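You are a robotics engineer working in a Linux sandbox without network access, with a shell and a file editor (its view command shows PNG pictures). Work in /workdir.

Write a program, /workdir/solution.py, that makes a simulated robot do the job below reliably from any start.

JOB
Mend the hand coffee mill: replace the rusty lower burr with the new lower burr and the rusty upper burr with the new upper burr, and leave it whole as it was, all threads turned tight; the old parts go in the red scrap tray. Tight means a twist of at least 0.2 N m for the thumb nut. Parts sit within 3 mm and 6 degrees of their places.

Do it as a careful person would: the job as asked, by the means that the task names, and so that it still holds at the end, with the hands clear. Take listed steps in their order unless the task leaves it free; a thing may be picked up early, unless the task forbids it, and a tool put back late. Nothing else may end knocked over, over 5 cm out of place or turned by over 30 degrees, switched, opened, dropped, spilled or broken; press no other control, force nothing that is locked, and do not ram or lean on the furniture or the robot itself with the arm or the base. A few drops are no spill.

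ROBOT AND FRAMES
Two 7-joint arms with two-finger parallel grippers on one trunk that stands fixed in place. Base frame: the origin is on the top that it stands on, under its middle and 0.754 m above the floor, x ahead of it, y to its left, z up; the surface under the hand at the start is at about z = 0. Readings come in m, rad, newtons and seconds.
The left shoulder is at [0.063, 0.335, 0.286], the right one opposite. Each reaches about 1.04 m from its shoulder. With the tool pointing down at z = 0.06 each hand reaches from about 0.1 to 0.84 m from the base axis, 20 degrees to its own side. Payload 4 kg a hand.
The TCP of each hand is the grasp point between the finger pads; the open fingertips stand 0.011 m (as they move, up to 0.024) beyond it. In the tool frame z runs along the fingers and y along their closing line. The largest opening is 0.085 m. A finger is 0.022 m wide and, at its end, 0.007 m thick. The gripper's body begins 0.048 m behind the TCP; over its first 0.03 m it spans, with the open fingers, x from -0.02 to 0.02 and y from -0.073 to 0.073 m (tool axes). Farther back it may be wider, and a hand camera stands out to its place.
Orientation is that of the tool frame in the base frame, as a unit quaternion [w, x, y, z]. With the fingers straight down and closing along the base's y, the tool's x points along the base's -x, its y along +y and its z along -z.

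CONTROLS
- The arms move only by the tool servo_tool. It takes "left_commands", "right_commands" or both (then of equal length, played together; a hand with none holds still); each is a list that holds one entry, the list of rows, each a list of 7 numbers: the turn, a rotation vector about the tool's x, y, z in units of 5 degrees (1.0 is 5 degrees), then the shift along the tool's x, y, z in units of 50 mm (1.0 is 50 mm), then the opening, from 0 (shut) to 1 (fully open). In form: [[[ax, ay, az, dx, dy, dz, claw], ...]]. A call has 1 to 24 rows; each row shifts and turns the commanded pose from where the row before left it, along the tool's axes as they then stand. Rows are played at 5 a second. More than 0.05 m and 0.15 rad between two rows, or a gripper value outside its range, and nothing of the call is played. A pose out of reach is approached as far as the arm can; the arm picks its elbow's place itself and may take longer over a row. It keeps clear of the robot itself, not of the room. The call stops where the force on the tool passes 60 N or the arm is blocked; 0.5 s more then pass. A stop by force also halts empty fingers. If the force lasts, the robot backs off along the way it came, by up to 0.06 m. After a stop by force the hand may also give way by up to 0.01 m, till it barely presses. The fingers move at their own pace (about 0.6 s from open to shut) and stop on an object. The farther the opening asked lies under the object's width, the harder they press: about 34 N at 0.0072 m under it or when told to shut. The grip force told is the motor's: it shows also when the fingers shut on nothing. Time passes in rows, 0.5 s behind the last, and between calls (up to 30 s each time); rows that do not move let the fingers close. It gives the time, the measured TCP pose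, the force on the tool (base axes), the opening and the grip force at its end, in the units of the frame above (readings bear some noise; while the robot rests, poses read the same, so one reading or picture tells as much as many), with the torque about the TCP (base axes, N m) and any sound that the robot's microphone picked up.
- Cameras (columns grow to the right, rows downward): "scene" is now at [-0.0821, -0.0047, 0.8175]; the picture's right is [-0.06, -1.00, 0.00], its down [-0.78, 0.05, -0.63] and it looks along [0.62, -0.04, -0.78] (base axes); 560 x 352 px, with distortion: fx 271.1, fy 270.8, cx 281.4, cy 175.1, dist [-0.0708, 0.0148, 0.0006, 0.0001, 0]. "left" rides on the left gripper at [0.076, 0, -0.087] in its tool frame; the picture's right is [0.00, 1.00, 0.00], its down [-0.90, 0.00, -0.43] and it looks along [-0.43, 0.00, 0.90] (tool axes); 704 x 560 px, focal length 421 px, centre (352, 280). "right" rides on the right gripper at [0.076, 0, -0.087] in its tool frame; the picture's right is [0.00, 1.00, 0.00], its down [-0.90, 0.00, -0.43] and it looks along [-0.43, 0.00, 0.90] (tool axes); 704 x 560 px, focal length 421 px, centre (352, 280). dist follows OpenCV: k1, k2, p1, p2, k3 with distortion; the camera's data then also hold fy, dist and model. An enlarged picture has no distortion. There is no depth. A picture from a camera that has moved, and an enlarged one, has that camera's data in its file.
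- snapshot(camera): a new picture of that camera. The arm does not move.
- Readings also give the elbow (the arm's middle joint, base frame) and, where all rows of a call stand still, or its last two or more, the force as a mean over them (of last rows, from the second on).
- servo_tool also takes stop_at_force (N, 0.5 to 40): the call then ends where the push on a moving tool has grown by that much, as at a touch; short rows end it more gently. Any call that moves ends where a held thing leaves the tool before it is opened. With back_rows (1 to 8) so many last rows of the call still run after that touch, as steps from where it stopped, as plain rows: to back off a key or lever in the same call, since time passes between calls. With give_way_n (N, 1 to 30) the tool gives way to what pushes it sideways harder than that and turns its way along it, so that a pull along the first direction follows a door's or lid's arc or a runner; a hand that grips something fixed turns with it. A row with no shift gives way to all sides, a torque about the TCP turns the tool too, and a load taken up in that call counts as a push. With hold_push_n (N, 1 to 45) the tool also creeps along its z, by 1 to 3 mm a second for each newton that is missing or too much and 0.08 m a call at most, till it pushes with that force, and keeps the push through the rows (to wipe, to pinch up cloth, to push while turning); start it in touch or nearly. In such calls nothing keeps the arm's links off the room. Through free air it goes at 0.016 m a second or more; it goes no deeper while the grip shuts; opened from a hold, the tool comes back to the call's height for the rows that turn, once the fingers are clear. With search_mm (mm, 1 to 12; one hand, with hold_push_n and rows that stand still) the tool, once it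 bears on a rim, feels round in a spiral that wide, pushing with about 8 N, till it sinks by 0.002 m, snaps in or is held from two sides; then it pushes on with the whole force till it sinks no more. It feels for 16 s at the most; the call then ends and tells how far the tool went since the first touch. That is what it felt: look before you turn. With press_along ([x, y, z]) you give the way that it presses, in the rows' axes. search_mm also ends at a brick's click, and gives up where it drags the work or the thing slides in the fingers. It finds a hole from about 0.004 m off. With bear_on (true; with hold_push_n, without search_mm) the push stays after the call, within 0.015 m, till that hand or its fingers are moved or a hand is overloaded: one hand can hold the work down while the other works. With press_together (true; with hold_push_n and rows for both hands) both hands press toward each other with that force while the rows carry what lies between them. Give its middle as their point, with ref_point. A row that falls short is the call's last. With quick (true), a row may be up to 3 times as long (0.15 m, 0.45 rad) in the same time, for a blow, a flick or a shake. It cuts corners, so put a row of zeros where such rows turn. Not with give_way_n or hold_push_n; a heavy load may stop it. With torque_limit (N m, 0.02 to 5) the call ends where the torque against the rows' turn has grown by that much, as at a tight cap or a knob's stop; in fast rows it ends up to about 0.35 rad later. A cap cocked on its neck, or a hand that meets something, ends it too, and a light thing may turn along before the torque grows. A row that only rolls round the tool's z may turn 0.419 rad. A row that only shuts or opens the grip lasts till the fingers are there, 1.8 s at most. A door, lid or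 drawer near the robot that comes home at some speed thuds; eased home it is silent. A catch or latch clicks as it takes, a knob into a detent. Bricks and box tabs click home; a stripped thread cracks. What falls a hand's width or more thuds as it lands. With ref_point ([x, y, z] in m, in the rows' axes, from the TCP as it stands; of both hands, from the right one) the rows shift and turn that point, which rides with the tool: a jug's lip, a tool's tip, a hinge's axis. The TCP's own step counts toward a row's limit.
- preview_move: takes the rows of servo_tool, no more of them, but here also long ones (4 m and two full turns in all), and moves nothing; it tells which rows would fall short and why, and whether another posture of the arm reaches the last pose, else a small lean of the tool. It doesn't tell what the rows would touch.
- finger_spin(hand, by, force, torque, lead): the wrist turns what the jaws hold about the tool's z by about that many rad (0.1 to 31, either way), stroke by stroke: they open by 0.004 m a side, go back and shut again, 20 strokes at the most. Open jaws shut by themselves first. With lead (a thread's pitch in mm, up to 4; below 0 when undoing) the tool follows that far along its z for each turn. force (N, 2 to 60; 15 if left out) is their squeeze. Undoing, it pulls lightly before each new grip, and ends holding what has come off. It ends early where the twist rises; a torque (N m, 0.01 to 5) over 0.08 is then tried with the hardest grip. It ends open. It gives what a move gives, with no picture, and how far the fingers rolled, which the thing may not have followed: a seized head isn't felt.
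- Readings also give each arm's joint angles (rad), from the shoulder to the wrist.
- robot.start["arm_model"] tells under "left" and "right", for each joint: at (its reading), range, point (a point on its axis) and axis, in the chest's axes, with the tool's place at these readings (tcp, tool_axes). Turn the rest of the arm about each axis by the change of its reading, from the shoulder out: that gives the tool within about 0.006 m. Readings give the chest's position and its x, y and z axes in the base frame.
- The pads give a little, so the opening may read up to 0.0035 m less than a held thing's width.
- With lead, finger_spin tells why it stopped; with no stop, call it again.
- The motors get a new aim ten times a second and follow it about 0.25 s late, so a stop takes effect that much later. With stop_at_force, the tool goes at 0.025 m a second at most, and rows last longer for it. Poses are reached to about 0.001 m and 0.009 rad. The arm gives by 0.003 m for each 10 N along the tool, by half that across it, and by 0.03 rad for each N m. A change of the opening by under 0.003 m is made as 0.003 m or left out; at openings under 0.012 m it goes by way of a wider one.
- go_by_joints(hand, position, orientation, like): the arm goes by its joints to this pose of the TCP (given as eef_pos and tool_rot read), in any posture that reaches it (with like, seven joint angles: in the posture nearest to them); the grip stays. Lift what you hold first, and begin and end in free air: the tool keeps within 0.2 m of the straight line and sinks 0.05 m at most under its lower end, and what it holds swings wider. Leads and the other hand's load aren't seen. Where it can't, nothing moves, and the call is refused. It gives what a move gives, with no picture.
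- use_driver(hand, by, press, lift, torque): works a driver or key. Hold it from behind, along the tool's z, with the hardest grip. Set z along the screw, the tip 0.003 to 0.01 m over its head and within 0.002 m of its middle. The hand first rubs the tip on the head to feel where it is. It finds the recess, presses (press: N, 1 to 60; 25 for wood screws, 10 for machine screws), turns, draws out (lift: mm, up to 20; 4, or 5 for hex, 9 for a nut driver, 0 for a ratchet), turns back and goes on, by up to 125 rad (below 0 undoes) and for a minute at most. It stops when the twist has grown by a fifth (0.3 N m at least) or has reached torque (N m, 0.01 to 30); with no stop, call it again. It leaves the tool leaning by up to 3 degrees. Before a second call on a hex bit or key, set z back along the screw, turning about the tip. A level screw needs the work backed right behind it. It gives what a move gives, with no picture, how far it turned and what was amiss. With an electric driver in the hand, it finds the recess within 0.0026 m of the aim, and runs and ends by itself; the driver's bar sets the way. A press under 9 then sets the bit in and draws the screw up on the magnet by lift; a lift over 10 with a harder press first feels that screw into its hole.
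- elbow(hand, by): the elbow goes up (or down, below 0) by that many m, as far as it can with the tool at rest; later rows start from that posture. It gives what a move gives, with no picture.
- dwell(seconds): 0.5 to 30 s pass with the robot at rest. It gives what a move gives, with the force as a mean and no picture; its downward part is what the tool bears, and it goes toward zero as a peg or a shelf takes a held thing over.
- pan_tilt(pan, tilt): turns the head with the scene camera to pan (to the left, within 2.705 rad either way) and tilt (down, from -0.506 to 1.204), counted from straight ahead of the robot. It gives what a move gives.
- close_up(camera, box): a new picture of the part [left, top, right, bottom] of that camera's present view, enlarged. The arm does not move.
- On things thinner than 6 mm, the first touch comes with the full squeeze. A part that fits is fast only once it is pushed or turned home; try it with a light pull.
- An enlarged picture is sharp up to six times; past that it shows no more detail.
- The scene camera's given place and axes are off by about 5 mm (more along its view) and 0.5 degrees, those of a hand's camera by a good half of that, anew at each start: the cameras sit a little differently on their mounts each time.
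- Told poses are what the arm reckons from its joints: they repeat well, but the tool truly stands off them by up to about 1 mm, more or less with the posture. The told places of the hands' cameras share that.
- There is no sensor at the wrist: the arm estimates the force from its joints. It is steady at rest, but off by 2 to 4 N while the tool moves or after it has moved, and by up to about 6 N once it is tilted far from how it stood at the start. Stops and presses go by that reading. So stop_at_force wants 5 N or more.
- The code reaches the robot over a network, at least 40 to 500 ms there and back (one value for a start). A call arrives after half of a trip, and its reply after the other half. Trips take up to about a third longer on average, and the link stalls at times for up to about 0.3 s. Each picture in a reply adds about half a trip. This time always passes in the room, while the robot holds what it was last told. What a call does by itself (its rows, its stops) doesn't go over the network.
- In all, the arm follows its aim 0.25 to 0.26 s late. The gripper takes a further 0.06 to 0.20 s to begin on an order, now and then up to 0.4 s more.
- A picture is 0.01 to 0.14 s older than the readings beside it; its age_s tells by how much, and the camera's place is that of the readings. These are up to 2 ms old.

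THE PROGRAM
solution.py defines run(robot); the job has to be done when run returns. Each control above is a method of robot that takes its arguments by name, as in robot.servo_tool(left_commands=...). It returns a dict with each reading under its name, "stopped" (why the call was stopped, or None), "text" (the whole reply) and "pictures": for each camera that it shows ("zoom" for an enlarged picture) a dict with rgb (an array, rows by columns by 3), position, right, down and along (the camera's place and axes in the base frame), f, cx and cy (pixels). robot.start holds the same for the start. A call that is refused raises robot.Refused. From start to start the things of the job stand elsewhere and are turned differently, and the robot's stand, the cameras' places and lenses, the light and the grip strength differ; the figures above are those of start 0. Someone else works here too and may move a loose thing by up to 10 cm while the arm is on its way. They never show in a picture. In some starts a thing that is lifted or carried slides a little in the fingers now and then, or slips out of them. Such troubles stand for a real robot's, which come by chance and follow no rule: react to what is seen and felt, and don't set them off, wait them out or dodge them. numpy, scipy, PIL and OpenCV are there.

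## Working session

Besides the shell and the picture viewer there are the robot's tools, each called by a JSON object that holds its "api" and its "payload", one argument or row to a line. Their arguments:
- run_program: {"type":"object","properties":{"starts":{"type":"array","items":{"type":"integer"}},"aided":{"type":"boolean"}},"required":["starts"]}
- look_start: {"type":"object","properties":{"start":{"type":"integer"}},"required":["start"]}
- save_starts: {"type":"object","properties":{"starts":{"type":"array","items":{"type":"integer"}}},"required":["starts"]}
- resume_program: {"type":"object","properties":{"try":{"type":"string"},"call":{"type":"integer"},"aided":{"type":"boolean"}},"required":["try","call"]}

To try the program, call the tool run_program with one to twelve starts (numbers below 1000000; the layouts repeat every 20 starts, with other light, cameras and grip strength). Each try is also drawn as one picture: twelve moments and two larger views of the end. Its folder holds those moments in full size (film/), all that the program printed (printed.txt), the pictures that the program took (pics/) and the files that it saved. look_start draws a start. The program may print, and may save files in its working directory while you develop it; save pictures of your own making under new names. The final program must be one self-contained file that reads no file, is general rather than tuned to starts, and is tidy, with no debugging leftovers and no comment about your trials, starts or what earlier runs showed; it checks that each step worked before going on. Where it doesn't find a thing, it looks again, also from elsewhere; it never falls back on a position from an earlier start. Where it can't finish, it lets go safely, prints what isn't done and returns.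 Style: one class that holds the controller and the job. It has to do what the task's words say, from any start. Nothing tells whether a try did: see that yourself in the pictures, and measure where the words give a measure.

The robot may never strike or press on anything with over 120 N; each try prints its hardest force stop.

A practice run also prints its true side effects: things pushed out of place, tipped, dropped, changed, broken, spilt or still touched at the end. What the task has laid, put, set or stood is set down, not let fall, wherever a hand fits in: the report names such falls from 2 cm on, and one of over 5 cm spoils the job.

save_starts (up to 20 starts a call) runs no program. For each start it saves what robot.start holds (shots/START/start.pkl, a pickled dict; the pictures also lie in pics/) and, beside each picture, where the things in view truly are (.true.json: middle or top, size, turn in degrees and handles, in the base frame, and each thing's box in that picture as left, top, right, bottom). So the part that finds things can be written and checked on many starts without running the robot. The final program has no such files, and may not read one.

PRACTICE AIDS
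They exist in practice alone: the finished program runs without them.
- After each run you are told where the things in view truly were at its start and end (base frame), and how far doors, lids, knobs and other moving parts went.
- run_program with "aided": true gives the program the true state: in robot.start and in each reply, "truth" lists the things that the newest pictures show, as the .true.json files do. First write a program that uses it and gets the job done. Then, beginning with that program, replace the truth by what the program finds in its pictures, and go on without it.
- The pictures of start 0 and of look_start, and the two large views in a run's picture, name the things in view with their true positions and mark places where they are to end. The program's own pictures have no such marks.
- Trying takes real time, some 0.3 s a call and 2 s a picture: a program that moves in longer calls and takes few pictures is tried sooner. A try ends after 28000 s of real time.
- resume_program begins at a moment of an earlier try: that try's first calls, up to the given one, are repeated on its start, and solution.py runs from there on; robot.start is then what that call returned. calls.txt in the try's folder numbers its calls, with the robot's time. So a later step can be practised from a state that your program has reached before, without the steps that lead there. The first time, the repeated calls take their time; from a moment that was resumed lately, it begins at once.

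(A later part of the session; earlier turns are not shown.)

```bash
cd /workdir && sed -n 520,1010p dev/core.py
```

```text
    @staticmethod
    def showing(kind, eye):
        """The edge points of a shape that it shows to an eye at that place in its frame."""
        rays = kind.edges[:, 0] - eye
        front = np.einsum("nij,nj->ni", kind.edges[:, 2:], rays) < 0
        sharp = (kind.edges[:, 2] * kind.edges[:, -1]).sum(1) < 0.65
        seen = front.any(1) & (sharp | ~front.all(1)) if kind.hulls else front[:, 0]
        for hull in kind.hulls:
            closing = rays[seen] @ hull.equations[:, :3].T
            meeting = -(hull.equations @ [*eye, 1] + 0.3 * MM) / (closing + 1e-12)
            enter = np.where(closing < 0, meeting, 0).max(1)
            seen[seen.copy()] = enter > np.where(closing > 0, meeting, 1).min(1, initial=1)
        return kind.edges[seen]

    def edges_near(self, view, kind, pose, band):
        """Look across each visible edge point for the four strongest picture edges.

        Gives how each point moves across its edge with the pose, and the
        distances (in m at the thing) and strengths of those picture edges.
        """
        edges = self.showing(kind, (inv(pose) @ self.camera(view))[:3, 3])
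        points, tangents = apply(pose, edges[:, 0]), edges[:, 1] @ pose[:3, :3].T
        seen = self.in_sight(view, points)
        if seen.sum() < 12:
            return np.zeros((0, 6)), np.zeros((0, 4)), np.zeros((0, 4)), np.zeros(0)
        points, tangents = points[seen], tangents[seen]
        pixel = apply(inv(self.camera(view)), points)[:, 2].mean() / view.focus
        pixels = self.project(view, points)
        along = self.project(view, points + 1e-4 * tangents) - pixels
        along /= norm(along, axis=1, keepdims=True)
        across = along[:, ::-1] * [1, -1]
        motions = [*np.eye(3), *(np.cross(np.radians(a), points - pose[:3, 3]) for a in np.eye(3))]
        slopes = np.column_stack([
            ((self.project(view, points + 1e-4 * m) - pixels) * across).sum(1) for m in motions])
        span = int(band / pixel) + 5
        scan = pixels[:, None] + np.arange(-span, span + 1)[:, None] * across[:, None]
        profile = np.mean([self.sample(view.image, scan + k * along[:, None])
                           for k in (-3, -1.5, 0, 1.5, 3)], axis=0)
        change = norm(gaussian_filter1d(profile, 0.8, axis=1, order=1), axis=2)
        before, here, after = change[:, :-2], change[:, 1:-1], change[:, 2:]
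        peaks = np.where((here > before) & (here >= after), here, 0)
        fine = np.clip((after - before) / (2 * (2 * here - before - after) + 1e-9), -0.5, 0.5)
        best = np.argsort(-peaks, axis=1)[:, :4]
        offsets = best + 1 - span + np.take_along_axis(fine, best, 1)
        height = np.take_along_axis(peaks, best, 1)
        strength = height ** 2 / (height ** 2 + max(0.015, 3 * np.percentile(change, 30)) ** 2)
        slack = np.full(len(points), max(0.9 * pixel, 0.3 * MM))
        return slopes * 1e4 * pixel, offsets * pixel, strength, slack

    def fit(self, views, kind, guess, slide=0.005, rise=0.0003, lean=0.2, spin=0.0):
        """Fit a shape to pictures, within the given doubt about its pose.

        Gives the pose and the share of its edges that the pictures bear out.
        """
        doubt = np.array([slide, slide, rise, lean, lean, spin])
        random = np.random.default_rng(0)
        total, pose = np.zeros(6), guess
        for band in (1.6 * slide, 0.5 * slide, 0.15 * slide):
            found = [self.edges_near(view, kind, pose, max(band, MM)) for view in views]
            slopes, offsets, strength, slack = (np.concatenate(part) for part in zip(*found))
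            if len(slopes) < 20:
                return guess, 0.0
            slack = np.maximum(slack, 0.06 * band)[:, None]
            slopes, offsets = slopes * doubt / slack, offsets / slack
            odds = strength.ravel().astype(float) ** 2 + 1e-9
            draws = random.choice(odds.size, (400, 5), p=odds / odds.sum())
            steps = self.solve(slopes[draws // 4], offsets.ravel()[draws], 1.0, total)
            steps[0] = 0
            for keep in (20, 10, 5, 3, 1, 1):
                misses = offsets - (steps @ slopes.T)[:, :, None]
                match = strength * np.exp(-misses ** 2 / 2)
                merit = match.max(2).mean(1) - 0.006 * ((total + steps) ** 2).sum(1)
                match = match[np.argsort(-merit)[:keep]]
                targets = offsets[np.arange(len(offsets)), match.argmax(2)]
                steps = self.solve(slopes[None], targets, 0.3 * match.max(2)[:, :, None], total)
            total = total + steps[0]
            pose = nudge(guess, (total * doubt)[:3], (total * doubt)[3:])
        return pose, float(match.max(2).mean())

    @staticmethod
    def solve(slopes, targets, weights, so_far):
        """Many weighted least-squares steps at once, each drawn toward the first guess."""
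        weighted = np.swapaxes(slopes * weights, 1, 2)
        return np.linalg.solve(weighted @ slopes + np.eye(6),
                               weighted @ targets[:, :, None] - so_far[:, None])[:, :, 0]

    def colour_mask(self, view, colour):
        red, green, blue = np.moveaxis(view.image - self.colour_cast[view.hand], 2, 0)
        grey = np.abs(red - blue) < 0.3
        light = green - np.percentile(green, 65)
        return np.float32({
            "steel": grey & (light > -0.5), "iron": grey & (light < -0.25),
            "brass": (green - blue > 0.55) & (red - green < 0.5),
            "rust": (red - green > 0.27) & (np.abs(green - blue - 0.4) < 0.17) & (light < -0.2),
            "red": (red - green > 0.55) & (green - blue < 0.2)}[colour])

    def spots(self, view, kind, level):
        """Poses at that level where the picture has a patch of the shape's colour and size."""
        mask = self.colour_mask(view, kind.colour)
        camera = self.camera(view)
        pixels = 3 * np.argwhere(mask[::3, ::3])[:30000, ::-1]
        rays = np.insert(pixels - view.centre, 2, view.focus, 1) @ camera[:3, :3].T / view.focus
        depth = (level + kind.face[0, 2] - camera[2, 3]) / np.minimum(rays[:, 2:], -0.01)
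        anchors = camera[:3, 3] + depth * rays
        hidden = np.zeros_like(mask)
        hidden[pixels[:, 1], pixels[:, 0]] = ~self.in_sight(view, anchors)
        mask *= 1 - cv2.dilate(hidden, np.ones((7, 7)))
        anchors = anchors[(mask[pixels[:, 1], pixels[:, 0]] > 0) & (rays[:, 2] < -0.4)]
        if not len(anchors):
            return []
        around = self.surroundings(kind)
        found = []
        for yaw in kind.yaws:
            face, rim = apply(turn(z=yaw), kind.face), apply(turn(z=yaw), around)
            places = anchors - face[0]
            inner, outer = (self.sample(mask, self.project(view, places[:, None] + p)).mean(1)
                            for p in (face, rim))
            merit = inner - 0.7 * outer
            for _ in range(4):
                best = places[merit.argmax()]
                if merit.max() > 0.42:
                    tied = (merit > merit.max() - 0.03) & (norm(places - best, axis=1) < 0.015)
                    found.append((merit.max(), shift(*places[tied].mean(0)) @ turn(z=yaw)))
                merit[norm(places - best, axis=1) < 0.03] = 0
        return [pose for _, pose in sorted(found, key=lambda item: -item[0])]

    @staticmethod
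    def surroundings(kind):
        """Points a little outside the outline of a shape."""
        outward = ring(1, 0, 16, wall=1)[:, 2]
        return kind.bulk[(kind.bulk @ outward.T).argmax(0)] + 0.008 * outward

    def teeth(self, view, pose):
        """How strongly the face of a burr that lies in that pose shows 24 teeth."""
        points = np.array([ring(r, 0, 240)[:, 0] for r in np.arange(18, 26.5, 0.25)])
        light = self.sample(view.image[:, :, 1], self.project(view, apply(pose, points))).mean(0)
        fine, coarse = (gaussian_filter1d(light, blur, mode="wrap") for blur in (0.8, 4))
        return float(np.median(np.ptp((fine - coarse).reshape(24, 10), axis=1)))

    def coloured(self, view, kind, pose):
        """The share of a shape's visible face that has its colour."""
        face = apply(pose, kind.face)
        pixels = self.project(view, face[self.in_sight(view, face)])
        mask = self.colour_mask(view, kind.colour)
        return self.sample(mask, pixels[None]).mean() if len(pixels) else 0.0

    # ------------------------------------------------------ where things are

    def bulk(self, name):
        return apply(self.pose[name], self.shape[name].bulk)

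    def things_at(self, place):
        return [name for name in self.pose if self.place[name] == place]

    def landmark(self):
        """The part by which the mill is best measured as it now stands."""
        return next(name for name in ("hopper", "housing", "base") if self.place[name] == "mill")

    def seat(self, name):
        """Where a part belongs: where it was first seen if that is round the shaft, else on it."""
        height = BOARD_TOP + SHAPES[name].seat + (self.nut_gap if name == "thumb nut" else 0)
        axis = self.pose["base"][:2, 3]
        home = self.home.get(name, axis)
        return shift(*(home if norm(home - axis) < PLACE_TOLERANCE else axis), height)

    def off_axis(self, pose):
        return norm((pose - self.pose["base"])[:2, 3])

    def beyond_board(self, points, inset=0.0):
        """Level vectors from the board's edge, moved inward by the inset, out to the points."""
        local = apply(inv(self.board), points)[..., :2]
        half = BOARD_HALF - inset
        return (local - np.clip(local, -half, half)) @ self.board[:2, :2].T

    def fence(self):
        """The x at which the free space before the board ends."""
        return apply(self.board, BOARD.bulk)[:, 0].min() - 0.08

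    def over_tray(self, name, pose):
        if name == "tray" or "tray" not in self.pose:
            return False
        return (np.abs((inv(self.pose["tray"]) @ pose)[:2, 3]) < (0.056, 0.026)).all()

    @staticmethod
    def seated_poses(name, guess):
        """How a part can sit on the mill: upright, and the hopper also cocked in the housing."""
        cocked = shift(z=0.0345) @ turn(y=26) @ shift(z=-0.027)
        yaws = range(0, 360, 20) if name == "hopper" else ()
        return [guess, *(guess @ turn(z=yaw) @ cocked @ turn(z=-yaw) for yaw in yaws)]

    def resting_poses(self, name, guess):
        """How a thing can lie about there: on the board, beside it or leaning on its edge."""
        spot, upright = shift(*guess[:2, 3]), turn(z=yaw_of(guess))
        if self.over_tray(name, guess):
            return [shift(z=self.pose["tray"][2, 3] + TRAY_FLOOR) @ spot @ upright]
        doubt, foot, poses = 0.01, self.shape[name].foot, []
        out = self.beyond_board(guess[:3, 3], doubt)
        gap = norm(out) - doubt
        if gap < doubt:
            poses.append(shift(z=BOARD_TOP))
        if gap > foot - doubt:
            poses.append(shift())
        if -doubt < gap < foot + doubt:
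            lean = np.arctan(BOARD_TOP / (0.95 * foot + np.clip(gap, 0, foot)))
            axis = np.cross(UP, [*out / norm(out), 0])
            poses.append(shift(z=foot * np.sin(lean)) @ turn(*np.degrees(lean) * axis))
        return [spot @ pose @ upright for pose in poses]

    def note_axis(self, axis, trust=1.0):
        """Move the mill, with all that sits on it, toward a measured place of its shaft."""
        by = trust * (axis - self.pose["base"][:2, 3])
        for part in self.things_at("mill"):
            self.pose[part] = shift(*by) @ self.pose[part]

    def note(self, name, pose, place):
        """Record a measured pose. What sits on the mill or in the tray moves with it."""
        self.place[name] = place
        if place == "mill":
            self.shape[name] = SHAPES[name]
        if place == "mill" and lean_of(pose) < 10:
            moved = self.off_axis(pose) > 0.006
            self.note_axis(pose[:2, 3], 1.0 if moved else SHAPES[name].snug)
            if name != "base":
                self.pose[name] = shift(*pose[:2, 3], self.seat(name)[2, 3]) @ turn(z=yaw_of(pose))
            return
        for part in self.things_at(name):
            self.pose[part] = shift(*(pose - self.pose[name])[:3, 3]) @ self.pose[part]
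        self.pose[name] = pose
        if self.over_tray(name, pose):
            self.place[name] = "tray"

    def note_grip(self, hand, name, pose):
        """The part is now held, in that pose in the tool's frame."""
        self.held = SimpleNamespace(hand=hand, name=name, pose=pose)
        self.place[name] = "hand"
        self.mishap_tools = []
        self.follow_held(hand)

    def note_release(self):
        """The held part now lies under where it left the fingers."""
        name, self.held = self.held.name, None
        pose = self.pose[name]
        if self.off_axis(pose) < ON_SHAFT:
            self.note(name, self.seat(name) @ turn(z=yaw_of(pose)), "mill")
            if SHAPES[name].snug:
                self.home.pop(name, None)
        else:
            self.note(name, self.resting_poses(name, pose)[0], "bench")

    # --------------------------------------------------------------- finding

    def looks_like(self, view, name, kind, pose, share=0.35):
        """Whether a shape fitted on the bench has the colour, and a burr the teeth, it should."""
        if name.startswith("new") and kind.lean % 180 == 0:
            toothed = ("lower" in name) == (kind.lean == 0)
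            top = kind.bulk[:, 2].max() if kind.lean else 0.012
            if (self.teeth(view, pose @ shift(z=top)) > 0.007) != toothed:
                return False
        return self.coloured(view, kind, pose) > share

    def recognise(self, hand, name, guess, place):
        """Take a close look at the guessed pose and note the thing if it is about there."""
        kind = SHAPES[name]
        view = self.close_up(hand, apply(guess, kind.edges[:, 0]))
        poses = (self.seated_poses if place == "mill" else self.resting_poses)(name, guess)
        spin = 4.0 if len(kind.yaws) > 1 else 0.0
        fits = [self.fit([view], kind, p, 0.007, self.height_doubt, 0.2 + lean_of(p) / 8, spin)
                for p in poses]
        if place == "mill":
            fits[1:] = [fit for fit in fits[1:] if fit[1] > 0.75]
        pose, support = max(fits, key=lambda fit: fit[1])
        share = 0.1 if support > 0.6 else 0.3
        deceptive = kind is CRANK or (place == "mill" and name not in ("base", "hopper"))
        if support < (0.56 if deceptive else 0.45) or (
                place == "bench" and not self.looks_like(view, name, kind, pose, share)):
            return False
        self.note(name, pose, "mill" if place == "mill" else "bench")
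        return True

    def pick_out(self, view, name, within=np.inf):
        """Find a thing in a picture of the bench, among the patches that are nothing else."""
        kind = SHAPES[name]
        place = "mill" if name == self.landmark() else "bench"
        level = BOARD_TOP + (kind.seat if place == "mill" else 0)
        for guess in self.spots(view, kind, level)[:4]:
            near = norm((guess - self.pose.get(name, guess))[:2, 3]) < within
            if self.board is not None:
                near &= norm(self.beyond_board(guess[:3, 3])) < 0.1
            if near and self.recognise(view.hand, name, guess, place):
                return True
        return False

    def review(self, view):
        """Catch up with loose things in the picture that are no longer where they were."""
        for name in self.things_at("bench"):
            kind, pose = SHAPES[name], self.pose[name]
            visible = self.in_sight(view, apply(pose, kind.face)).mean() > 0.6
            if visible and self.coloured(view, kind, pose) < 0.5:
                self.pick_out(view, name, within=0.14)

    def overviews(self, hand, *first):
        """Pictures of the bench from above, over one place after another."""
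        side = SIDE[hand]
        for x, y, heading in (*first, (0.45, 0.12 * side, 0), (0.5, 0.42 * side, -90 * side),
                              (0.5, 0.1 * side, -90 * side), (0.62, 0.2 * side, 0)):
            self.look_at(hand, np.array([x, y, 0]), heading, 25, 0.52)
            view = self.snapshot(hand)
            if not self.held:
                self.note_cast(view)
            yield view

    def search(self, hand, *names):
        """Look over the bench till one of the things shows."""
        for view in self.overviews(hand):
            if any(self.pick_out(view, name) for name in names):
                return view
        raise RuntimeError(f"the {names[0]} is nowhere to be seen")

    def vacant(self, point):
        """Whether a loose part can be had there: on or near the board, and not in the mill."""
        return (np.abs(apply(inv(self.pose["base"]), point)[:2]).max() > 0.081
                and norm(self.beyond_board(point)) < 0.085 and point[0] > self.fence())

    def try_rest(self, views, name, rest, guess, lean):
        """Fit a way of lying to two pictures. Gives its merit, the way of lying and the pose.

        Of two that look alike, the one nearer to how the part was last known to lie counts more.
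        """
        spin = 8.0 if len(rest.yaws) > 1 else 0.0
        pose, _ = self.fit(views, rest, guess, 0.012, 0.006, lean, spin)
        pose, support = self.fit(views, rest, pose, 0.003, 0.002, 4.0, spin)
        if not (-0.003 < pose[2, 3] < 0.035 and self.vacant(pose[:3, 3])
                and max(self.in_sight(view, apply(pose, rest.bulk)).mean() for view in views) > 0.7
                and self.looks_like(views[0], name, rest, pose)):
            return -np.inf, rest, pose
        support -= 0.002 * max(0, lean_of(pose) - 5)
        if support < 0.47:
            return support - 0.47, rest, pose
        shown = len(self.showing(rest, (inv(pose) @ self.camera(views[1]))[:3, 3]))
        likeness = (self.pose[name] @ self.shape[name].lying)[:3, 2] @ (pose @ rest.lying)[:3, 2]
        return (support - 0.42 + 0.03 * likeness) * shown, rest, pose

    def how_it_lies(self, views, name, rests):
        """Note the way of lying that the pictures bear out best, if they bear out any."""
        random = np.random.default_rng(0)
        tries = [self.try_rest(views, name, rest, pose, 4.0) for rest in rests
                 for pose in self.spots(views[0], rest, BOARD_TOP / 2)[:max(3, len(rest.yaws))]]
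        for _ in range(4):
            tries = sorted(tries, key=lambda item: -item[0])[:3]
            tries += [self.try_rest(views, name, rest, nudge(pose, by * MM, angles), 10.0)
                      for merit, rest, pose in tries if merit > -0.12
                      for by, angles in random.normal(0, 8, (3, 2, 3))]
        merit, rest, pose = max(tries, key=lambda item: item[0], default=(0, None, None))
        if merit > 0:
            self.shape[name] = rest if rest.lean else SHAPES[name]
            self.note(name, pose if rest.lean else pose @ rest.lying, "bench")
        return merit > 0

    def examine(self, hand, name):
        """Seek a fallen part on the bench; tell whether two views show which way up it lies."""
        part, last = SHAPES[name], self.bulk(name).mean(0)
        rests = [fallen(part, *rest) for rest in ((), *part.rests)]
        room = ring(1.5 * np.abs(rests[0].bulk).max() / MM, 20)[:, 0]
        known = [self.pose[other][:3, 3] for other in self.pose if other not in (name, "tray")]
        self.stand_by(OTHER[hand])
        for view in self.overviews(hand, (*last[:2], HEADING[hand])):
            view.cover = apply(self.pose["base"], BASE_COVER)
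            self.pick_out(view, "tray")
            spots = [p[:3, 3] for rest in rests for p in self.spots(view, rest, BOARD_TOP / 2)]
            enough = len(known) + 3
            for spot in sorted(filter(self.vacant, spots), key=lambda spot: norm(spot - last)):
                if norm(known - spot, axis=1).min() < 0.025 or len(known) == enough:
                    continue
                known.append(spot)
                views = []
                for tilt in (25, 55):
                    self.look_at(hand, spot, HEADING[hand], tilt, 0.48)
                    views.append(varied(self.close_up(hand, spot + room), cover=view.cover))
                if self.how_it_lies(views, name, rests):
                    return True
        return False

    def track_down(self, hand, name):
        """Find a part after a mishap. If it is on neither side of the bench, it is on the mill."""
        seat = self.seat(name) @ turn(z=yaw_of(self.pose[name]))
        if self.off_axis(self.pose[name]) < 0.08:
            self.stand_by(OTHER[hand])
            self.travel(hand, self.raised(hand, self.usual_grip(hand, SHAPES[name], seat)))
            if self.recognise(hand, name, seat, "mill"):
                return
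        if not self.examine(hand, name) and not self.examine(OTHER[hand], name):
            self.note(name, seat, "mill")

    def awry(self, name):
        """Whether a loose part has toppled, or lies propped up on another thing."""
        kind, heights = self.shape[name], self.bulk(name)[:, 2]
        raised = min(np.abs(heights - apply(pose, kind.bulk)[:, 2]).max()
                     for pose in self.resting_poses(name, self.pose[name]))
        return self.place[name] != "mill" and (kind is not SHAPES[name] or raised > 0.012)

    def find(self, hand, name, lookout):
        """Measure a thing from the lookout, which moves with it; search if it is not there."""
        for _ in range(4):
            if name in self.pose:
                before = self.pose[name].copy()
                self.travel(hand, lookout())
                if self.recognise(hand, name, before, self.place[name]):
                    if norm((self.pose[name] - before)[:3, 3]) < 0.008:
                        return
                    continue
                if self.pick_out(self.snapshot(hand), name):
                    continue
            self.search(hand, name, *([self.landmark()] if self.place[name] == "mill" else []))
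        raise RuntimeError(f"the {name} could not be measured")

    def calibrate(self, hand, attitudes):
        """Learn how the camera sits on the hand by measuring the hopper from several sides."""
        self.camera_error[hand] = np.eye(4)
        slopes, places = [], []
        for heading, tilt in attitudes:
            self.find(hand, "hopper", lambda: self.viewpoint(
                hand, self.bulk("hopper").mean(0), heading, tilt, 0.2 + 0.0007 * tilt))
            view = self.last_view
            pose, _ = self.fit([view], HOPPER, self.pose["hopper"], rise=0.01)
            rim = apply(pose, HOPPER.face).mean(0)
            axes, ray = view.told[:3, :3], apply(inv(view.told), rim)
            slopes.append(np.column_stack([
                -axes, axes @ np.cross(np.eye(3), np.radians(ray)), np.eye(3)[:, :2]]))
            places.append(rim - (BOARD_TOP + HOPPER.seat + HOPPER.face[0, 2]) * UP)
        doubt = np.array([0.003] * 3 + [0.3] * 3 + [10.0] * 2)
        system = np.vstack([*slopes, np.diag(0.0005 / doubt)])
        error = np.linalg.lstsq(system, np.concatenate([*places, np.zeros(8)]), rcond=None)[0]
        self.camera_error[hand] = shift(*error[:3]) @ turn(*error[3:6])
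        self.note_axis(error[6:])
        self.pose["hopper"] = self.seat("hopper")

    def best_turned(self, views, kind, pose, yaws, slide):
        """The best fit of a shape whose yaw is not known."""
        fits = [self.fit(views, kind, pose @ turn(z=yaw), slide, spin=5.0) for yaw in yaws]
        pose, support = max(fits, key=lambda fit: fit[1])
        if support < 0.3:
            raise RuntimeError("the mill could not be made out")
        return pose

    def stands_out(self, views, board):
        """The share of its faintest side along which a board there is yellower than the table."""
        rims = [oblong(*BOARD_HALF / MM + out, 0, 40)[:, 0] for out in (-16, 16)]
        rims, clear = apply(board, np.array(rims)), False
        for view in views:
            inner, outer = self.sample(view.image, self.project(view, rims)) @ (0, 1, -1)
            clear |= (inner > outer + 0.05) & self.in_sight(view, rims[1])
        return clear.reshape(4, -1).mean(1).min()

    def measure_board(self, views):
        """The board's pose: of the outlines round the mill, one that stands out on all sides."""
        offsets = (-0.04, 0.0, 0.04)
        fits = [self.fit(views, BOARD, self.seat("base") @ shift(x, y) @ turn(z=yaw), 0.016, spin=4)
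                for x in offsets for y in offsets for yaw in range(-16, 17, 8)]
        pose, support = max(fits, key=lambda fit: fit[1] + self.stands_out(views, fit[0]))
        if support < 0.3:
            raise RuntimeError("the board could not be made out")
        return pose

    def top_view(self, hand):
        """A picture of the mill from straight above."""
        seat = self.seat("crank")
        self.travel(hand, self.viewpoint(hand, seat[:3, 3], HEADING[hand], 25, 0.26))
        return self.close_up(hand, apply(seat, ring(60, 12)[:, 0]))

    def measure_crank(self, hand):
        """The yaw of the crank under the thumb nut."""
        seat, view = self.seat("crank"), self.top_view(hand)
        yaw = yaw_of(self.best_turned([view], CRANK_ARM, seat, range(0, 360, 3), 0.0007))
        self.pose["crank"] = seat @ turn(z=yaw)
        return yaw

    def survey(self):
        """Find the mill, calibrate both cameras on it, and find all else on the bench."""
        views, self.height_doubt = [], 0.005
        for hand, attitudes in (
                ("right", ((-70, 0), (160, 0), (45, 0), (70, 50))),
                ("left", ((0, 50), (30, 0), (-90, 0), (-90, 50)))):
            self.stand_by(OTHER[hand])
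            views.append(self.search(hand, "hopper"))
            self.calibrate(hand, attitudes)
        self.height_doubt = 0.0008
        self.board = self.measure_board(views)
        case = self.best_turned(views, CASE, self.seat("base"), range(-45, 45, 5), 0.003)
        self.pose["base"] = self.seat("base") @ turn(z=yaw_of(case))
        self.search("left", "tray")
```

```bash
cd /workdir && sed -n 1010,1471p dev/core.py
```

```text
        self.search("left", "tray")
        self.stand_by("left")
        self.crank_yaw = self.measure_crank("right")
        for name in ("new lower burr", "new upper burr"):
            self.search("right", name)
        return True

    # -------------------------------------------------------------- planning

    def obstacles(self, name):
        """Points of all other things, of the space under the mill's overhangs, which a hand
        cannot enter from above, and of a fence round the unseen space before the trunk."""
        fence = [(self.fence(), y, 0.28) for y in np.arange(-0.26, 0.27, 0.04)]
        tall = np.vstack([fence, *(self.bulk(part) for part in self.things_at("mill"))])
        return np.vstack([*(tall * (1, 1, k) for k in np.arange(0.1, 1.05, 0.1)),
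                          *(self.bulk(other) for other in self.pose if other != name)])

    def clearance(self, tool, opening, obstacles):
        """Room round the hand; less than none where it would cut into a thing, board or table."""
        low, high = self.hand_boxes(opening)
        local = apply(inv(tool), obstacles)
        near = ((local > low.min(0) - AMPLE_ROOM) & (local < high.max(0) + AMPLE_ROOM)).all(1)
        local = local[near, None]
        room = np.maximum(low - local, local - high).max(2).min(initial=AMPLE_ROOM)
        grid = np.stack(np.meshgrid(*[np.linspace(0, 1, 4)] * 3), -1).reshape(-1, 1, 3)
        points = apply(tool, low + grid * (high - low))
        ground = BOARD_TOP * (norm(self.beyond_board(points), axis=-1) < 0.003)
        return room + 3 * min((points[..., 2] - ground).min(), 0)

    def cramped(self, hand, tool):
        obstacles = self.obstacles(self.held and self.held.name)
        return self.clearance(tool, self.opening[hand], obstacles) < 0.005

    def strain(self, hand, tool):
        """How far a pose is beyond what the arm reaches with ease."""
        wrist = self.from_shoulder(hand, apply(tool, -WRIST_TO_TCP * UP))
        span = np.clip(norm(wrist), 0.28, 0.7)
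        droop = np.arccos((span ** 2 + FOREARM ** 2 - UPPER_ARM ** 2) / (2 * span * FOREARM))
        hinge = np.cross(UP, wrist)
        forearm = Rotation.from_rotvec(droop * hinge / norm(hinge)).apply(wrist / norm(wrist))
        x, y, z = forearm @ tool[:3, :3]
        bend, roll = np.arctan2(np.hypot(x, y), z), abs(np.arctan2(y, x))
        return abs(norm(wrist) - span) + max(0, -wrist[0]) + 0.1 * max(0, bend - 1.9, roll - 2.88)

    def ease(self, hand, tool, opening, obstacles):
        return self.clearance(tool, opening, obstacles) - self.strain(hand, tool)

    @staticmethod
    def usual_grip(hand, kind, pose):
        """The tool pose that takes a part with room all round it."""
        round_about = HEADING[hand] - yaw_of(pose) if len(kind.yaws) == 1 else 0
        return pose @ turn(z=round_about) @ kind.grip

    def best_grip(self, hand, name):
        """The tool pose that takes a part most easily, shunning attitudes that have just failed.

        For a part that lies hemmed in it can be a makeshift: tilted, turned about or moved along.
        """
        kind, pose = self.shape[name], self.pose[name]
        usual = self.usual_grip(hand, kind, pose)
        if self.place[name] == "mill":
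            return usual
        if len(kind.yaws) > 1:
            grips = [(usual, 0), (usual @ turn(z=180), MAKESHIFT_COST)]
        else:
            grips = [(pose @ turn(z=yaw) @ inv(pose) @ usual, 2e-5 * abs(yaw))
                     for yaw in range(-180, 180, 10)]
        if name == "crank":
            crank = pose @ kind.lying
            along = np.degrees(np.arctan2(crank[1, 0], crank[0, 0]))
            pinches = [(point, yaw) for point in CRANK_BAR for yaw in (0, 180)]
            pinches += [(CRANK_KNOB, yaw) for yaw in range(0, 360, 45) if not kind.lean]
            grips += [(shift(*apply(crank, point) + 0.019 * UP) @ attitude(along + yaw, 0),
                       1.2 * MAKESHIFT_COST) for point, yaw in pinches]
        pinch = shift(z=fingertip(kind.width) - 0.007)
        grips += [(shift(z=0.002) @ grip @ pinch @ turn(y=tilt) @ inv(pinch),
                   MAKESHIFT_COST + 0.2 * cost + 2e-5 * abs(tilt))
                  for grip, cost in grips for tilt in MAKESHIFT_TILTS]
        obstacles = self.obstacles(name)

        def merit(grip, cost):
            likeness = [1 - norm(turn_of(inv(tool) @ grip)) / 45 for tool in self.mishap_tools]
            return (self.ease(hand, grip, kind.opening, obstacles) - cost
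                    - MISHAP_COST * np.maximum(likeness, 0).sum())
        return max(grips, key=lambda item: merit(*item))[0]

    def hover(self, hand, name):
        """The pose over a part from which it is measured and then taken."""
        grip = self.best_grip(hand, name)
        lowest = self.safe_height() if self.place[name] == "mill" else 0
        return shift(z=max(0.06, lowest - grip[2, 3])) @ grip

    def destination(self, hand, name, goal):
        """The pose in which the held part is to be put down."""
        kind = self.shape[name]
        upright = turn(z=self.crank_yaw + CRANK_DRAG if kind is CRANK else HEADING[hand])
        if goal == "mill":
            return self.seat(name) @ upright @ turn(y=kind.sag)
        if goal == "tray":
            tray = self.pose["tray"]
            tray = tray @ turn(z=180 * (abs(wrap(yaw_of(tray) - HEADING[hand])) > 90))
            taken = sum((inv(tray) @ self.pose[part])[0, 3] for part in self.things_at("tray"))
            along = -np.sign(taken) * np.clip(0.063 - abs(taken), 0.034, 0.04) if taken else 0.034
            return tray @ shift(along, 0, TRAY_FLOOR + 0.006) @ turn(y=13)
        yaws = range(0, 360, 45) if self.upset else [0]
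        return self.free_spot(hand, name, [upright @ turn(z=yaw) for yaw in yaws])

    def free_spot(self, hand, name, attitudes):
        """A pose on the board where the held part and all loose ones are easy to take.

        A part that may topple or roll when it is let go gets more room.
        """
        kind, obstacles = self.shape[name], self.obstacles(name)
        gap, inset = (0.05, 0.02) if self.upset else (0.022, 0.008)
        plan = cKDTree(obstacles[:, :2])
        wish = self.pose["base"][:3, 3] + (-0.08, kind.aside * SIDE[hand], 0)
        grips = [(self.best_grip(hand, other), SHAPES[other].opening)
                 for other in self.things_at("bench") if other != "tray"]
        filled = [Delaunay(self.bulk(other)[:, :2]) for other in self.pose if other != name]
        spots = [shift(*wish + (x, y, 0))
                 for x in np.arange(-0.04, 0.19, 0.02) for y in np.arange(-0.16, 0.17, 0.02)]
        spots = [s for s in spots if all(area.find_simplex(s[:2, 3]) < 0 for area in filled)]

        def room(pose):
            outline = apply(pose, kind.bulk)
            return (min(plan.query(outline[:, :2])[0].min(), gap)
                    - 2 * norm(self.beyond_board(outline, inset), axis=1).max()
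                    - 0.05 * norm(pose[:3, 3] - wish))

        def merit(pose):
            outline = apply(pose, kind.bulk)
            return (room(pose) + sum(self.clearance(*grip, outline) for grip in grips)
                    + min(self.ease(hand, tool, kind.opening, obstacles)
                          for tool in (self.carrying(pose), pose @ kind.grip)))
        roomy = [pose for turned in attitudes
                 for pose in sorted((spot @ turned for spot in spots), key=room)[-40:]]
        return max(roomy, key=merit)

    def carrying(self, pose):
        """The tool pose that brings the held part into that pose."""
        return pose @ inv(self.held.pose)

    def stand_off(self, pose):
        """The pose from which the camera sees a destination past the held part."""
        tool = self.carrying(pose @ shift(-SHAPES[self.held.name].back))
        return shift(z=self.safe_height() - tool[2, 3]) @ tool

    # -------------------------------------------------------------- handling

    def close_in(self, hand, name):
        """Bring the open fingers down round a part."""
        grip = self.best_grip(hand, name)
        drop = (self.hover(hand, name) - grip)[2, 3] - 0.015
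        self.travel(hand, shift(z=drop) @ grip)
        self.feel(hand, (grip - self.aim[hand])[2, 3], [drop - 0.008])
        if (self.tool(hand) - grip)[2, 3] > 0.004:
            raise RuntimeError(f"the fingers met something above the {name}")
        return grip

    def grip(self, hand, name):
        self.fingers(hand, 0.0)
        widths = CRANK_WIDTHS if name == "crank" and self.upset else self.shape[name].width
        if np.abs(np.subtract(widths, self.width(hand))).min() > 0.0036:
            raise RuntimeError(f"the fingers did not close on the {name}")

    def take(self, hand, name):
        """Grip and lift a part. A toppled one is to be put down a quarter turn nearer upright,
        one in a makeshift grip as it lay, but where there is more room."""
        kind, part = self.shape[name], SHAPES[name]
        grip = self.close_in(hand, name)
        hold = inv(grip) @ self.pose[name]
        if len(kind.yaws) == 1:
            hold = hold @ turn(z=yaw_of(inv(kind.grip @ hold)))
        unusual = kind.grip @ hold
        makeshift = norm(turn_of(unusual)) > 10 or norm(unusual[:3, 3]) > 0.01
        self.upset = self.upset or makeshift
        if self.place[name] == "mill":
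            self.home.setdefault(name, self.pose[name][:2, 3].copy())
        if self.place[name] == "mill" and name == "thumb nut":
            self.unscrew(hand)
            grip = self.tool(hand)
        else:
            self.grip(hand, name)
        if not makeshift and kind.lean > 90:
            self.shape[name] = fallen(part, part.midway, *part.rests[0][1:])
        elif not makeshift:
            self.shape[name] = part
        x, _, z = (inv(self.tool(hand)) @ grip)[:3, 3]
        self.note_grip(hand, name, shift(x, 0, z) @ hold @ kind.lying @ inv(self.shape[name].lying))
        self.lift(hand)

    def lift(self, hand):
        """Raise the held part off the bench, or up and off the shaft."""
        name = self.held.name
        on_shaft = self.off_axis(self.pose[name]) < ON_SHAFT
        rise = (SHAFT_TOP + 0.008 if on_shaft else BOARD_TOP + 0.03) - self.pose[name][2, 3]
        if rise > 0 and not self.feel(hand, rise, force=16):
            self.let_go(hand)
            raise RuntimeError(f"the {name} caught on something")

    def let_go(self, hand, room=None):
        kind = self.shape[self.held.name]
        self.note_release()
        self.fingers(hand, self.width(hand) + (room or kind.opening - kind.width))

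    def measure_hold(self, hand):
        """See how the part really sits in the fingers; tell whether that is about as it was."""
        name = self.held.name
        kind, before = self.shape[name], self.bulk(name)
        view = self.close_up(hand, before)
        view.cover = None
        for doubts in ((0.002, 0.001, 1.5), (0.008, 0.008, 10.0)):
            pose, support = self.fit([view], kind, self.pose[name], *doubts)
            if support > 0.55:
                self.held.pose = inv(view.tool) @ pose
                self.pose[name] = pose
                return norm(self.bulk(name) - before, axis=1).max() < 0.006
        return False

    def lower(self, hand, level, ledges=()):
        """Lower the held part until it bears; give how far it stays above the level."""
        name = self.held.name
        height = self.pose[name][2, 3]
        self.feel(hand, level - 0.003 - height, [z - height for z in (level, *ledges)], force=6)
        return self.pose[name][2, 3] - level

    def set_down(self, hand, pose, room=None):
        self.travel(hand, shift(z=0.05) @ self.carrying(pose))
        if self.lower(hand, pose[2, 3]) > (0.02 if self.upset else 0.004):
            raise RuntimeError(f"something is in the way of the {self.held.name}")
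        self.let_go(hand, room)
        self.move(hand, shift(z=0.04) @ self.aim[hand])

    def thread_on(self, hand, pose):
        """Lower the held part over the shaft onto its seat, feeling for the way where it catches.

        Just before the fit gets close, the arm's sideways error is made up for.
        """
        name = self.held.name
        self.travel(hand, shift(z=SHAFT_TOP + 0.014 - pose[2, 3]) @ self.carrying(pose))
        entry = SHAFT_TOP + 0.005 if SHAPES[name].snug else pose[2, 3] + 0.014
        if self.feel(hand, entry - self.pose[name][2, 3]):
            self.move(hand, shift(*(pose - self.pose[name])[:2, 3], -0.001) @ self.aim[hand])
        ledges = SHAFT_TOP, SHAFT_SHOULDER, pose[2, 3] + 0.008
        for catches in range(5):
            if self.lower(hand, pose[2, 3], ledges) < 0.004:
                self.let_go(hand)
                return
            if catches:
                down = self.aim[hand][:3, :3].T @ -UP
                self.play(hand, [self.aim[hand]] * 3,
                          hold_push_n=6, search_mm=4, press_along=down.tolist())
                self.aim[hand] = self.tool(hand)
                self.move(hand, self.carrying(shift(*(self.pose[name] - pose)[:3, 3]) @ pose))
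            else:
                self.measure_hold(hand)
        raise RuntimeError(f"the {name} did not go onto its seat")

    def put(self, hand, name, goal):
        def lookout():
            return self.stand_off(self.destination(hand, name, goal))
        if goal == "bench":
            self.travel(hand, self.raised(hand, lookout()))
            self.review(self.snapshot(hand))
        else:
            self.find(hand, "tray" if goal == "tray" else self.landmark(), lookout)
        if not self.measure_hold(hand) and goal == "mill" and self.attempt < ATTEMPTS / 2:
            raise RuntimeError(f"the {name} has shifted in the fingers")
        pose = self.destination(hand, name, goal)
        if goal == "mill":
            self.thread_on(hand, pose)
        else:
            self.set_down(hand, pose, room=0.005 if goal == "tray" else None)

    # --------------------------------------------------------- the thumb nut

    def stroke(self, hand, start, end, **options):
        """Take a new grip on the nut at one heading and turn it to the other."""
        self.fingers(hand, NUT.opening)
        self.roll(hand, self.heading(hand, self.aim[hand]) - start)
        self.grip(hand, "thumb nut")
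        free = self.roll(hand, start - end, THREAD_PITCH, **options)
        self.nut_gap += THREAD_PITCH * (self.heading(hand, self.tool(hand)) - start) / 360
        self.nut_gap = float(np.clip(self.nut_gap, 0, THREAD_LENGTH))
        return free

    def unscrew(self, hand):
        """Undo the nut until a light pull lifts it."""
        for _ in range(12):
            self.stroke(hand, *STROKE)
            before = self.aim[hand]
            if self.nut_gap == THREAD_LENGTH:
                if self.feel(hand, 0.006, [0.003]):
                    return
                self.move(hand, before)
        raise RuntimeError("the thumb nut does not come off")

    def bears(self, hand, twist):
        """Turn the nut on slowly and let go; tell whether it bore that twist."""
        self.reading = self.robot.finger_spin(
            hand=hand, by=1.5, force=30, torque=twist, lead=THREAD_PITCH / MM)
        self.aim[hand], self.opening[hand] = self.tool(hand), NUT.opening
        return "torque asked for" in self.reading["text"]

    def tighten(self, hand):
        """Run the nut down its thread in long strokes and turn it tight."""
        self.close_in(hand, "thumb nut")
        for _ in range(10):
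            stopped = not self.stroke(hand, *STROKE[::-1], torque_limit=0.3)
            if (stopped or not self.nut_gap) and all(self.bears(hand, twist) for twist in TWISTS):
                return
        raise RuntimeError("the thumb nut does not get tight")

    def nut_in_hopper(self, hand):
        """On which side of the shaft the thumb nut hides the hopper's dark throat, if it does."""
        self.opening[hand] = NUT.opening
        view = self.top_view(hand)
        rings = np.array([*(ring(r, 38, 120) for r in (8, 10, 12, 14)), ring(43.5, 54, 120, 1)])
        pixels = self.project(view, apply(self.seat("hopper"), rings[:, :, 0]))
        *throat, rim = np.exp(self.sample(view.image, pixels)) @ (1, 0, -1)
        brass = np.mean(throat, axis=0) / np.median(rim)
        x, y, _ = np.clip(brass - np.median(brass) - 0.1, 0, 0.2) @ rings[-1, :, 2]
        if np.median(brass) < 0.7 and np.hypot(x, y) > 0.7:
            return np.degrees(np.arctan2(y, x))
        return None

    def fish_out(self, hand):
        """Tell whether the hopper is seen empty; else take the thumb nut from it to the bench."""
        name, self.upset = "thumb nut", True
        if not self.held:
            side = self.nut_in_hopper(hand)
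            if side is None:
                return True
            for jostled in ("housing", "hopper"):
                self.home[jostled] = self.seat(jostled)[:2, 3]
            backward = abs(wrap(side - self.bearing(hand, self.aim[hand]))) > 90
            grip = (self.seat("hopper") @ turn(z=side) @ shift(0.004 + self.attempt % 2 * 0.008)
                    @ shift(z=0.042) @ attitude(180 * backward, 0))
            self.opening[hand] = NUT.width + 0.005
            self.travel(hand, shift(z=0.08) @ grip)
            self.feel(hand, -0.08, [0.06, 0.07, 0.08], force=6)
            self.fingers(hand, 0.0)
            if self.width(hand) < 0.013:
                raise RuntimeError(f"the fingers did not close on the {name}")
            self.shape[name] = fallen(NUT, 90, (0, 0, 9), 28, 2, 0)
            self.note_grip(hand, name, inv(self.shape[name].grip))
            self.lift(hand)
        self.put(hand, name, "bench")
        return False

    # --------------------------------------------------------------- the job

    def misfit(self, name):
        """How far the middle of a part is from its place on the mill, in tolerances."""
        yaw, middle = (self.crank_yaw, CRANK_MIDDLE) if name == "crank" else (0, np.zeros(3))
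        miss = apply(self.pose[name], middle) - apply(self.seat(name) @ turn(z=yaw), middle)
        return norm(miss[:2]) / PLACE_TOLERANCE

    def back_off(self, hand):
        """After a mishap, take the hand straight up from whatever it was doing."""
        if self.held:
            self.lift(hand)
            return
        if self.opening[hand] == 0:
            self.fingers(hand, self.width(hand) + 0.01)
        if self.aim[hand][2, 3] < self.safe_height():
            self.feel(hand, 0.04, force=16)

    def hand_for(self, name, usual):
        """The hand that holds a part; else the usual one, unless the part lies beyond the mill."""
        if self.held:
            return self.held.hand
        aside = SIDE[usual] * (self.bulk(name).mean(0)[1] - self.pose["base"][1, 3])
        return OTHER[usual] if self.place[name] != "mill" and aside < -0.03 else usual

    def bring(self, hand, name, goal):
        """Tell whether a part is seen at its goal (mill, tray or bench); else take it there."""
        if self.upset and not self.held:
            self.track_down(self.hand_for(name, hand), name)
        hand = self.hand_for(name, hand)
        if not self.held:
            self.stand_by(OTHER[hand])
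            self.opening[hand] = self.shape[name].opening
            self.upset = self.upset and self.awry(name)
            if not self.upset:
                self.find(hand, name, lambda: self.hover(hand, name))
                strictness = min(0.9, 0.35 + 0.15 * self.attempt)
                if self.place[name] == goal and (goal != "mill" or self.misfit(name) < strictness):
                    return True
            self.take(hand, name)
        self.put(hand, name, "bench" if self.upset else goal)
        return False

    def fasten(self, hand, name):
        """Tighten the thumb nut, and see how far that has dragged the crank along."""
        if not self.bring(hand, name, "mill"):
            return False
        self.tighten(hand)
        self.measure_crank(hand)
        return True

    def withdraw(self):
        """Put down what is still held and take the hands clear."""
        if self.held:
            self.put(self.held.hand, self.held.name, "bench")
        for hand in (self.busy, OTHER[self.busy]):
            self.stand_by(hand)
        return True

    def persist(self, action, *details):
        """Repeat an action until it tells that it is done, backing off after each mishap.

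        Gives "done", "failed", or "nut in hopper" if that stands in the action's way.
        """
        self.mishap_tools = []
        for self.attempt in range(ATTEMPTS):
            try:
                if self.mishap:
                    self.mishap = False
                    self.back_off(self.busy)
                    astray = "thumb nut" in details and not self.held
                    if astray and self.nut_in_hopper(self.busy) is not None:
                        return "nut in hopper"
                if action(*details):
                    return "done"
            except (RuntimeError, self.robot.Refused) as error:
                self.mishap = self.upset = True
                self.mishap_tools.append(self.aim[self.busy])
                print(f"Mishap: {error}.")
        return "failed"

    def mend(self):
        moves = [(f"bring the {name} to the {goal}", self.bring, hand, name, goal)
                 for hand, name, goal in STEPS]
        nut_off, crank_off, hopper_off = moves[:3]
        fishing = ("get the thumb nut out of the hopper", self.fish_out, "right")
        fastening = ("tighten the thumb nut", self.fasten, "right", "thumb nut")
        rebuilding = [hopper_off, *moves[-4:], fastening]
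        plan = [("find the mill and the new burrs", self.survey), *moves, fastening]
        setbacks = 0
        while plan and setbacks < 4:
            outcome = self.persist(*plan[0][1:])
            if outcome == "failed":
                break
            if outcome == "nut in hopper":
                plan = [crank_off, fishing, nut_off, *max(plan, rebuilding, key=len)]
            elif plan == [fastening] and self.misfit("hopper") > 1:
                plan = [nut_off, crank_off, *rebuilding]
            elif plan == [fastening] and self.misfit("crank") > 0.8:
                plan = [nut_off, *rebuilding[-3:]]
            else:
                del plan[0]
                continue
            setbacks += 1
        undone = [step[0] for step in plan]
        if self.persist(self.withdraw) != "done":
            undone.append("take the hands clear")
        print(f"Not done: {'; '.join(undone)}." if undone else "The mill is mended.")


def run(robot):
    MillMender(robot).mend()
```

```bash
cd /workdir && cat dev/tail.py dev/ed.py dev/mont.py
```

```text
# ======================= development logging =======================
import time as _time, traceback as _tb, pickle as _pk, sys as _sys
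np.set_printoptions(precision=1, suppress=True, linewidth=250)


_print, _log = print, open("log.txt", "w")


def print(*a):
    _print(*a, file=_log, flush=True)
    if not str(a[0]).startswith((" ", "STEP", "CALIB", "LIES")):
        _print(" ".join(map(str, a))[-260:])


class Proxy:
    def __init__(s, r):
        s.r, s.start, s.Refused, s.n, s.truth, s.t0 = r, r.start, r.Refused, 0, {}, _time.time()

    def __getattr__(s, k):
        def call(**kw):
            o = getattr(s.r, k)(**kw); s.n += 1
            if k in ("snapshot", "close_up"):
                s.truth = {t["name"]: t for t in o.get("truth") or []}
            if k == "dwell":
                print(f"  [{s.n}] dwell F", o["right_contact_force"], "T", o["right_wrist_torque"])
            return o
        return call


TRUE = {"base": "coffee mill base", "housing": "burr housing", "hopper": "bean hopper", "crank": "mill crank", "tray": "red scrap tray"}


def P(p):
    return f"{p[:3, 3] * 1000} lean {lean_of(p):.1f} yaw {yaw_of(p):.1f}"


class Dev(MillMender):
    def true(s, name):
        t = s.robot.truth.get(TRUE.get(name, name)) or next((v for k, v in s.robot.truth.items() if name in k), None)
        return f" TRUE {t.get('centre')} {t.get('foot_top_z')} yaw {t.get('yaw')} tilt {t.get('tilt')}" if t else ""

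    def play(s, hand, poses, **o):
        try:
            return super().play(hand, poses, **o)
        finally:
            s.log(hand, poses[-1])

    def swing(s, hand, goal):
        try:
            return super().swing(hand, goal)
        finally:
            s.log(hand, goal)

    def log(s, hand, goal):
        l, t = s.reading, s.tool(hand)
        f = _sys._getframe(2)
        print(f"  [{s.robot.n}] t{l.get('time')} rt{int(_time.time() - s.robot.t0)} {hand[0]} {f.f_back.f_code.co_name}.{f.f_code.co_name}", t[:3, 3] * 1000, f"h{s.heading(hand, t):.1f}", "e", (t - goal)[:3, 3] * 1000,
              turn_of(t @ inv(goal)), "F", l[hand + "_contact_force"], "Tz", l[hand + "_wrist_torque"][2], "w", l[hand + "_gripper_width"], "j", np.array(l[hand + "_joint angles"]), "el", np.array(l[hand + "_elbow"]) * 100,
              [x[:150] for x in l["text"].split("\n") if not x.startswith(("left_", "right_", "chest", "head", "time", "left j", "right j"))] or "")

    def view_of(s, hand, picture):
        v = super().view_of(hand, picture)
        v.n = s.robot.n
        VIEWS[v.n] = {k: x for k, x in vars(v).items() if k != "image"}
        VIEWS[v.n]["truth"] = s.robot.truth
        return v

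    def fit(s, views, kind, guess, *a, **k):
        pose, sup = super().fit(views, kind, guess, *a, **k)
        if kind.hulls:
            s.cands.append((round(sup, 2), kind.lean, round(yaw_of(pose))))
            return pose, sup
        name = next((n for n, x in SHAPES.items() if x is kind), "board")
        FITS.append(([v.n for v in views], name, guess.copy(), a, k, pose.copy(), sup, dict(s.camera_error), views[0].cover is None))
        if name != "board":
            extra = f" col {s.coloured(views[0], kind, pose):.2f}" + (f" teeth {s.teeth(views[0], pose @ shift(z=0.012)):.4f}" if "burr" in name else "")
            print(f" FIT [{views[0].n}] {name} sup {sup:.2f}{extra} {P(pose)} moved {(pose - guess)[:3, 3] * 1000}" + s.true(name))
        return pose, sup

    cands = []

    def how_it_lies(s, views, name, rests):
        s.cands = []
        t = _time.process_time()
        r = super().how_it_lies(views, name, rests)
        best = {}
        for c in sorted(s.cands):
            best[c[1]] = c
        LIES.append(([v.n for v in views], name, dict(s.camera_error)))
        print(f"LIES [{views[0].n}] {name} {r} {s.shape[name].lean} {P(s.pose[name])} {list(best.values())} cpu {_time.process_time() - t:.0f}" + s.true(name))
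        return r

    def tumble(s, name="crank", times=3):
        rng = np.random.default_rng(int(s.robot.start["pictures"]["scene"]["rgb"].sum()))
        s.persist(s.survey)
        usual = next(h for h, n, g in STEPS if n == name)
        for h, n, g in STEPS:
            if n == name:
                break
            s.persist(s.bring, h, n, g)
        for k in range(times):
            try:
                hand = s.hand_for(name, usual)
                s.stand_by(OTHER[hand])
                s.opening[hand] = SHAPES[name].opening
                s.find(hand, name, lambda: s.hover(hand, name))
                s.take(hand, name)
                r, tilt = rng.choice([0, rng.uniform(0, s.spread)]), rng.uniform(0, 18) * (name == "crank")
                pose = shift(*s.seat(name)[:2, 3] + r * np.array([-0.3, 0.95 * SIDE[usual]]), SHAFT_TOP + 0.03) @ turn(z=s.crank_yaw if name == "crank" else HEADING[hand])
                pose = pose @ shift(-0.021) @ turn(y=-tilt) @ shift(0.021)
                pose = shift(z=max(0, r - 0.02) * np.sin(np.radians(tilt))) @ pose
                s.travel(hand, s.carrying(pose))
                s.let_go(hand, 0.004)
                s.snapshot(hand)
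                print("DROPPED", name, hand, round(r * 1000), round(tilt), s.true(name))
            except (RuntimeError, s.robot.Refused) as error:
                print("RIG FAILED", error)
            s.mishap = s.upset = True
            out = s.persist(s.bring, usual, name, "bench" if k < times - 1 else "mill")
            print("RECOVERED", name, out, s.true(name))
            if out != "done":
                break

    lost = 0
    spread = 0.03

    def examine(s, hand, name):
        r = super().examine(hand, name)
        s.lost = 0 if r else s.lost + 1
        if s.lost >= LOST:
            raise KeyError("lost")
        return r

    drops = ()

    def put(s, hand, name, goal):
        if (name, goal) in s.drops and not s.upset:
            s.drops.remove((name, goal))
            rng = np.random.default_rng(int(s.robot.start["pictures"]["scene"]["rgb"].sum()) + len(s.drops))
            a, r = rng.uniform(*s.sector[hand]), rng.uniform(*s.reach)
            pose = shift(*s.seat(name)[:2, 3] + r * np.array([np.cos(a), np.sin(a)]), SHAFT_TOP + 0.025) @ turn(z=s.crank_yaw if name == "crank" else HEADING[hand])
            s.travel(hand, s.carrying(pose))
            s.let_go(hand)
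            s.snapshot(hand)
            print("DROPPED", name, goal, round(r * 1000), round(np.degrees(a)), s.true(name))
            raise RuntimeError("rig drop")
        return super().put(hand, name, goal)

    def nut_in_hopper(s, hand):
        r = super().nut_in_hopper(hand)
        print("NUT", s.attempt, s.last_view.n, r and round(r), s.true("thumb nut"))
        return r

    def best_turned(s, views, kind, *a):
        n = len(FITS); p = super().best_turned(views, kind, *a)
        print(" TURNED", FITS[-1][1], P(p), sorted({(round(f[6], 2), round(yaw_of(f[5]))) for f in FITS[n:]})[::-1][:5])
        return p

    def calibrate(s, hand, *a):
        super().calibrate(hand, *a)
        e = s.camera_error[hand]
        print("CALIB", hand, e[:3, 3] * 1000, np.round(turn_of(e), 2).tolist(), "mill", P(s.pose["base"]), s.true("hopper"))

    def bears(s, hand, twist):
        r = super().bears(hand, twist)
        text = [x[:70] for x in s.reading["text"].split("\n") if x.startswith(("fingers", "stopped"))]
        if "truth" in s.robot.start:
            s.snapshot(hand)
        print("TWIST", twist, r, text, "gap", round(s.nut_gap * 1000, 2), [(s.robot.truth.get(k) or {}).get("yaw") for k in ("thumb nut", "mill crank")])
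        return r

    def misfit(s, name):
        r = super().misfit(name)
        print(" MISFIT", name, round(r, 2), "axis", P(s.pose["base"]))
        return r

    def persist(s, action, *a):
        print("STEP", action.__name__, a, "call", s.robot.n, "cpu", round(_time.process_time()))
        STATES[s.robot.n] = _pk.dumps({k: v for k, v in vars(s).items() if k not in ("robot", "reading", "first_view", "last_view", "shape")})
        return super().persist(action, *a)


LOST = 99
VIEWS, FITS, STATES, LIES = {}, [], {}, []


def run(robot):
    m = Dev(Proxy(robot))
    try:
        MODE
    except Exception:
        print("ABORT", _tb.format_exc())
    STATES["lies"] = LIES
    _pk.dump((VIEWS, FITS, STATES), open("log.pkl", "wb"))
class Ed:
    def __init__(s,f='/workdir/dev/core.py'): s.f=f; s.s=open(f).read()
    def rep(s,old,new):
        assert s.s.count(old)==1,(s.s.count(old),old)
        s.s=s.s.replace(old,new)
    def between(s,x,y,new):
        assert s.s.count(x)==1,(s.s.count(x),x)
        i=s.s.index(x); j=s.s.index(y,i); s.s=s.s[:i]+new+s.s[j:]
    def save(s): open(s.f,'w').write(s.s)
import sys
from PIL import Image, ImageDraw
out=sys.argv[1]; n=int(sys.argv[2]); sc=float(sys.argv[3]); fs=sys.argv[4:]
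ims=[Image.open(f).convert('RGB') for f in fs]
ims=[i.resize((int(i.width*sc),int(i.height*sc)),Image.LANCZOS) for i in ims]
w=max(i.width for i in ims);h=max(i.height for i in ims)
M=Image.new('RGB',(w*n,h*((len(ims)+n-1)//n)))
for k,i in enumerate(ims):
    ImageDraw.Draw(i).text((2,2),'/'.join(fs[k].replace('/pics','').split('/')[-2:]),fill=(0,255,255))
    M.paste(i,(w*(k%n),h*(k//n)))
M.save(out)
```

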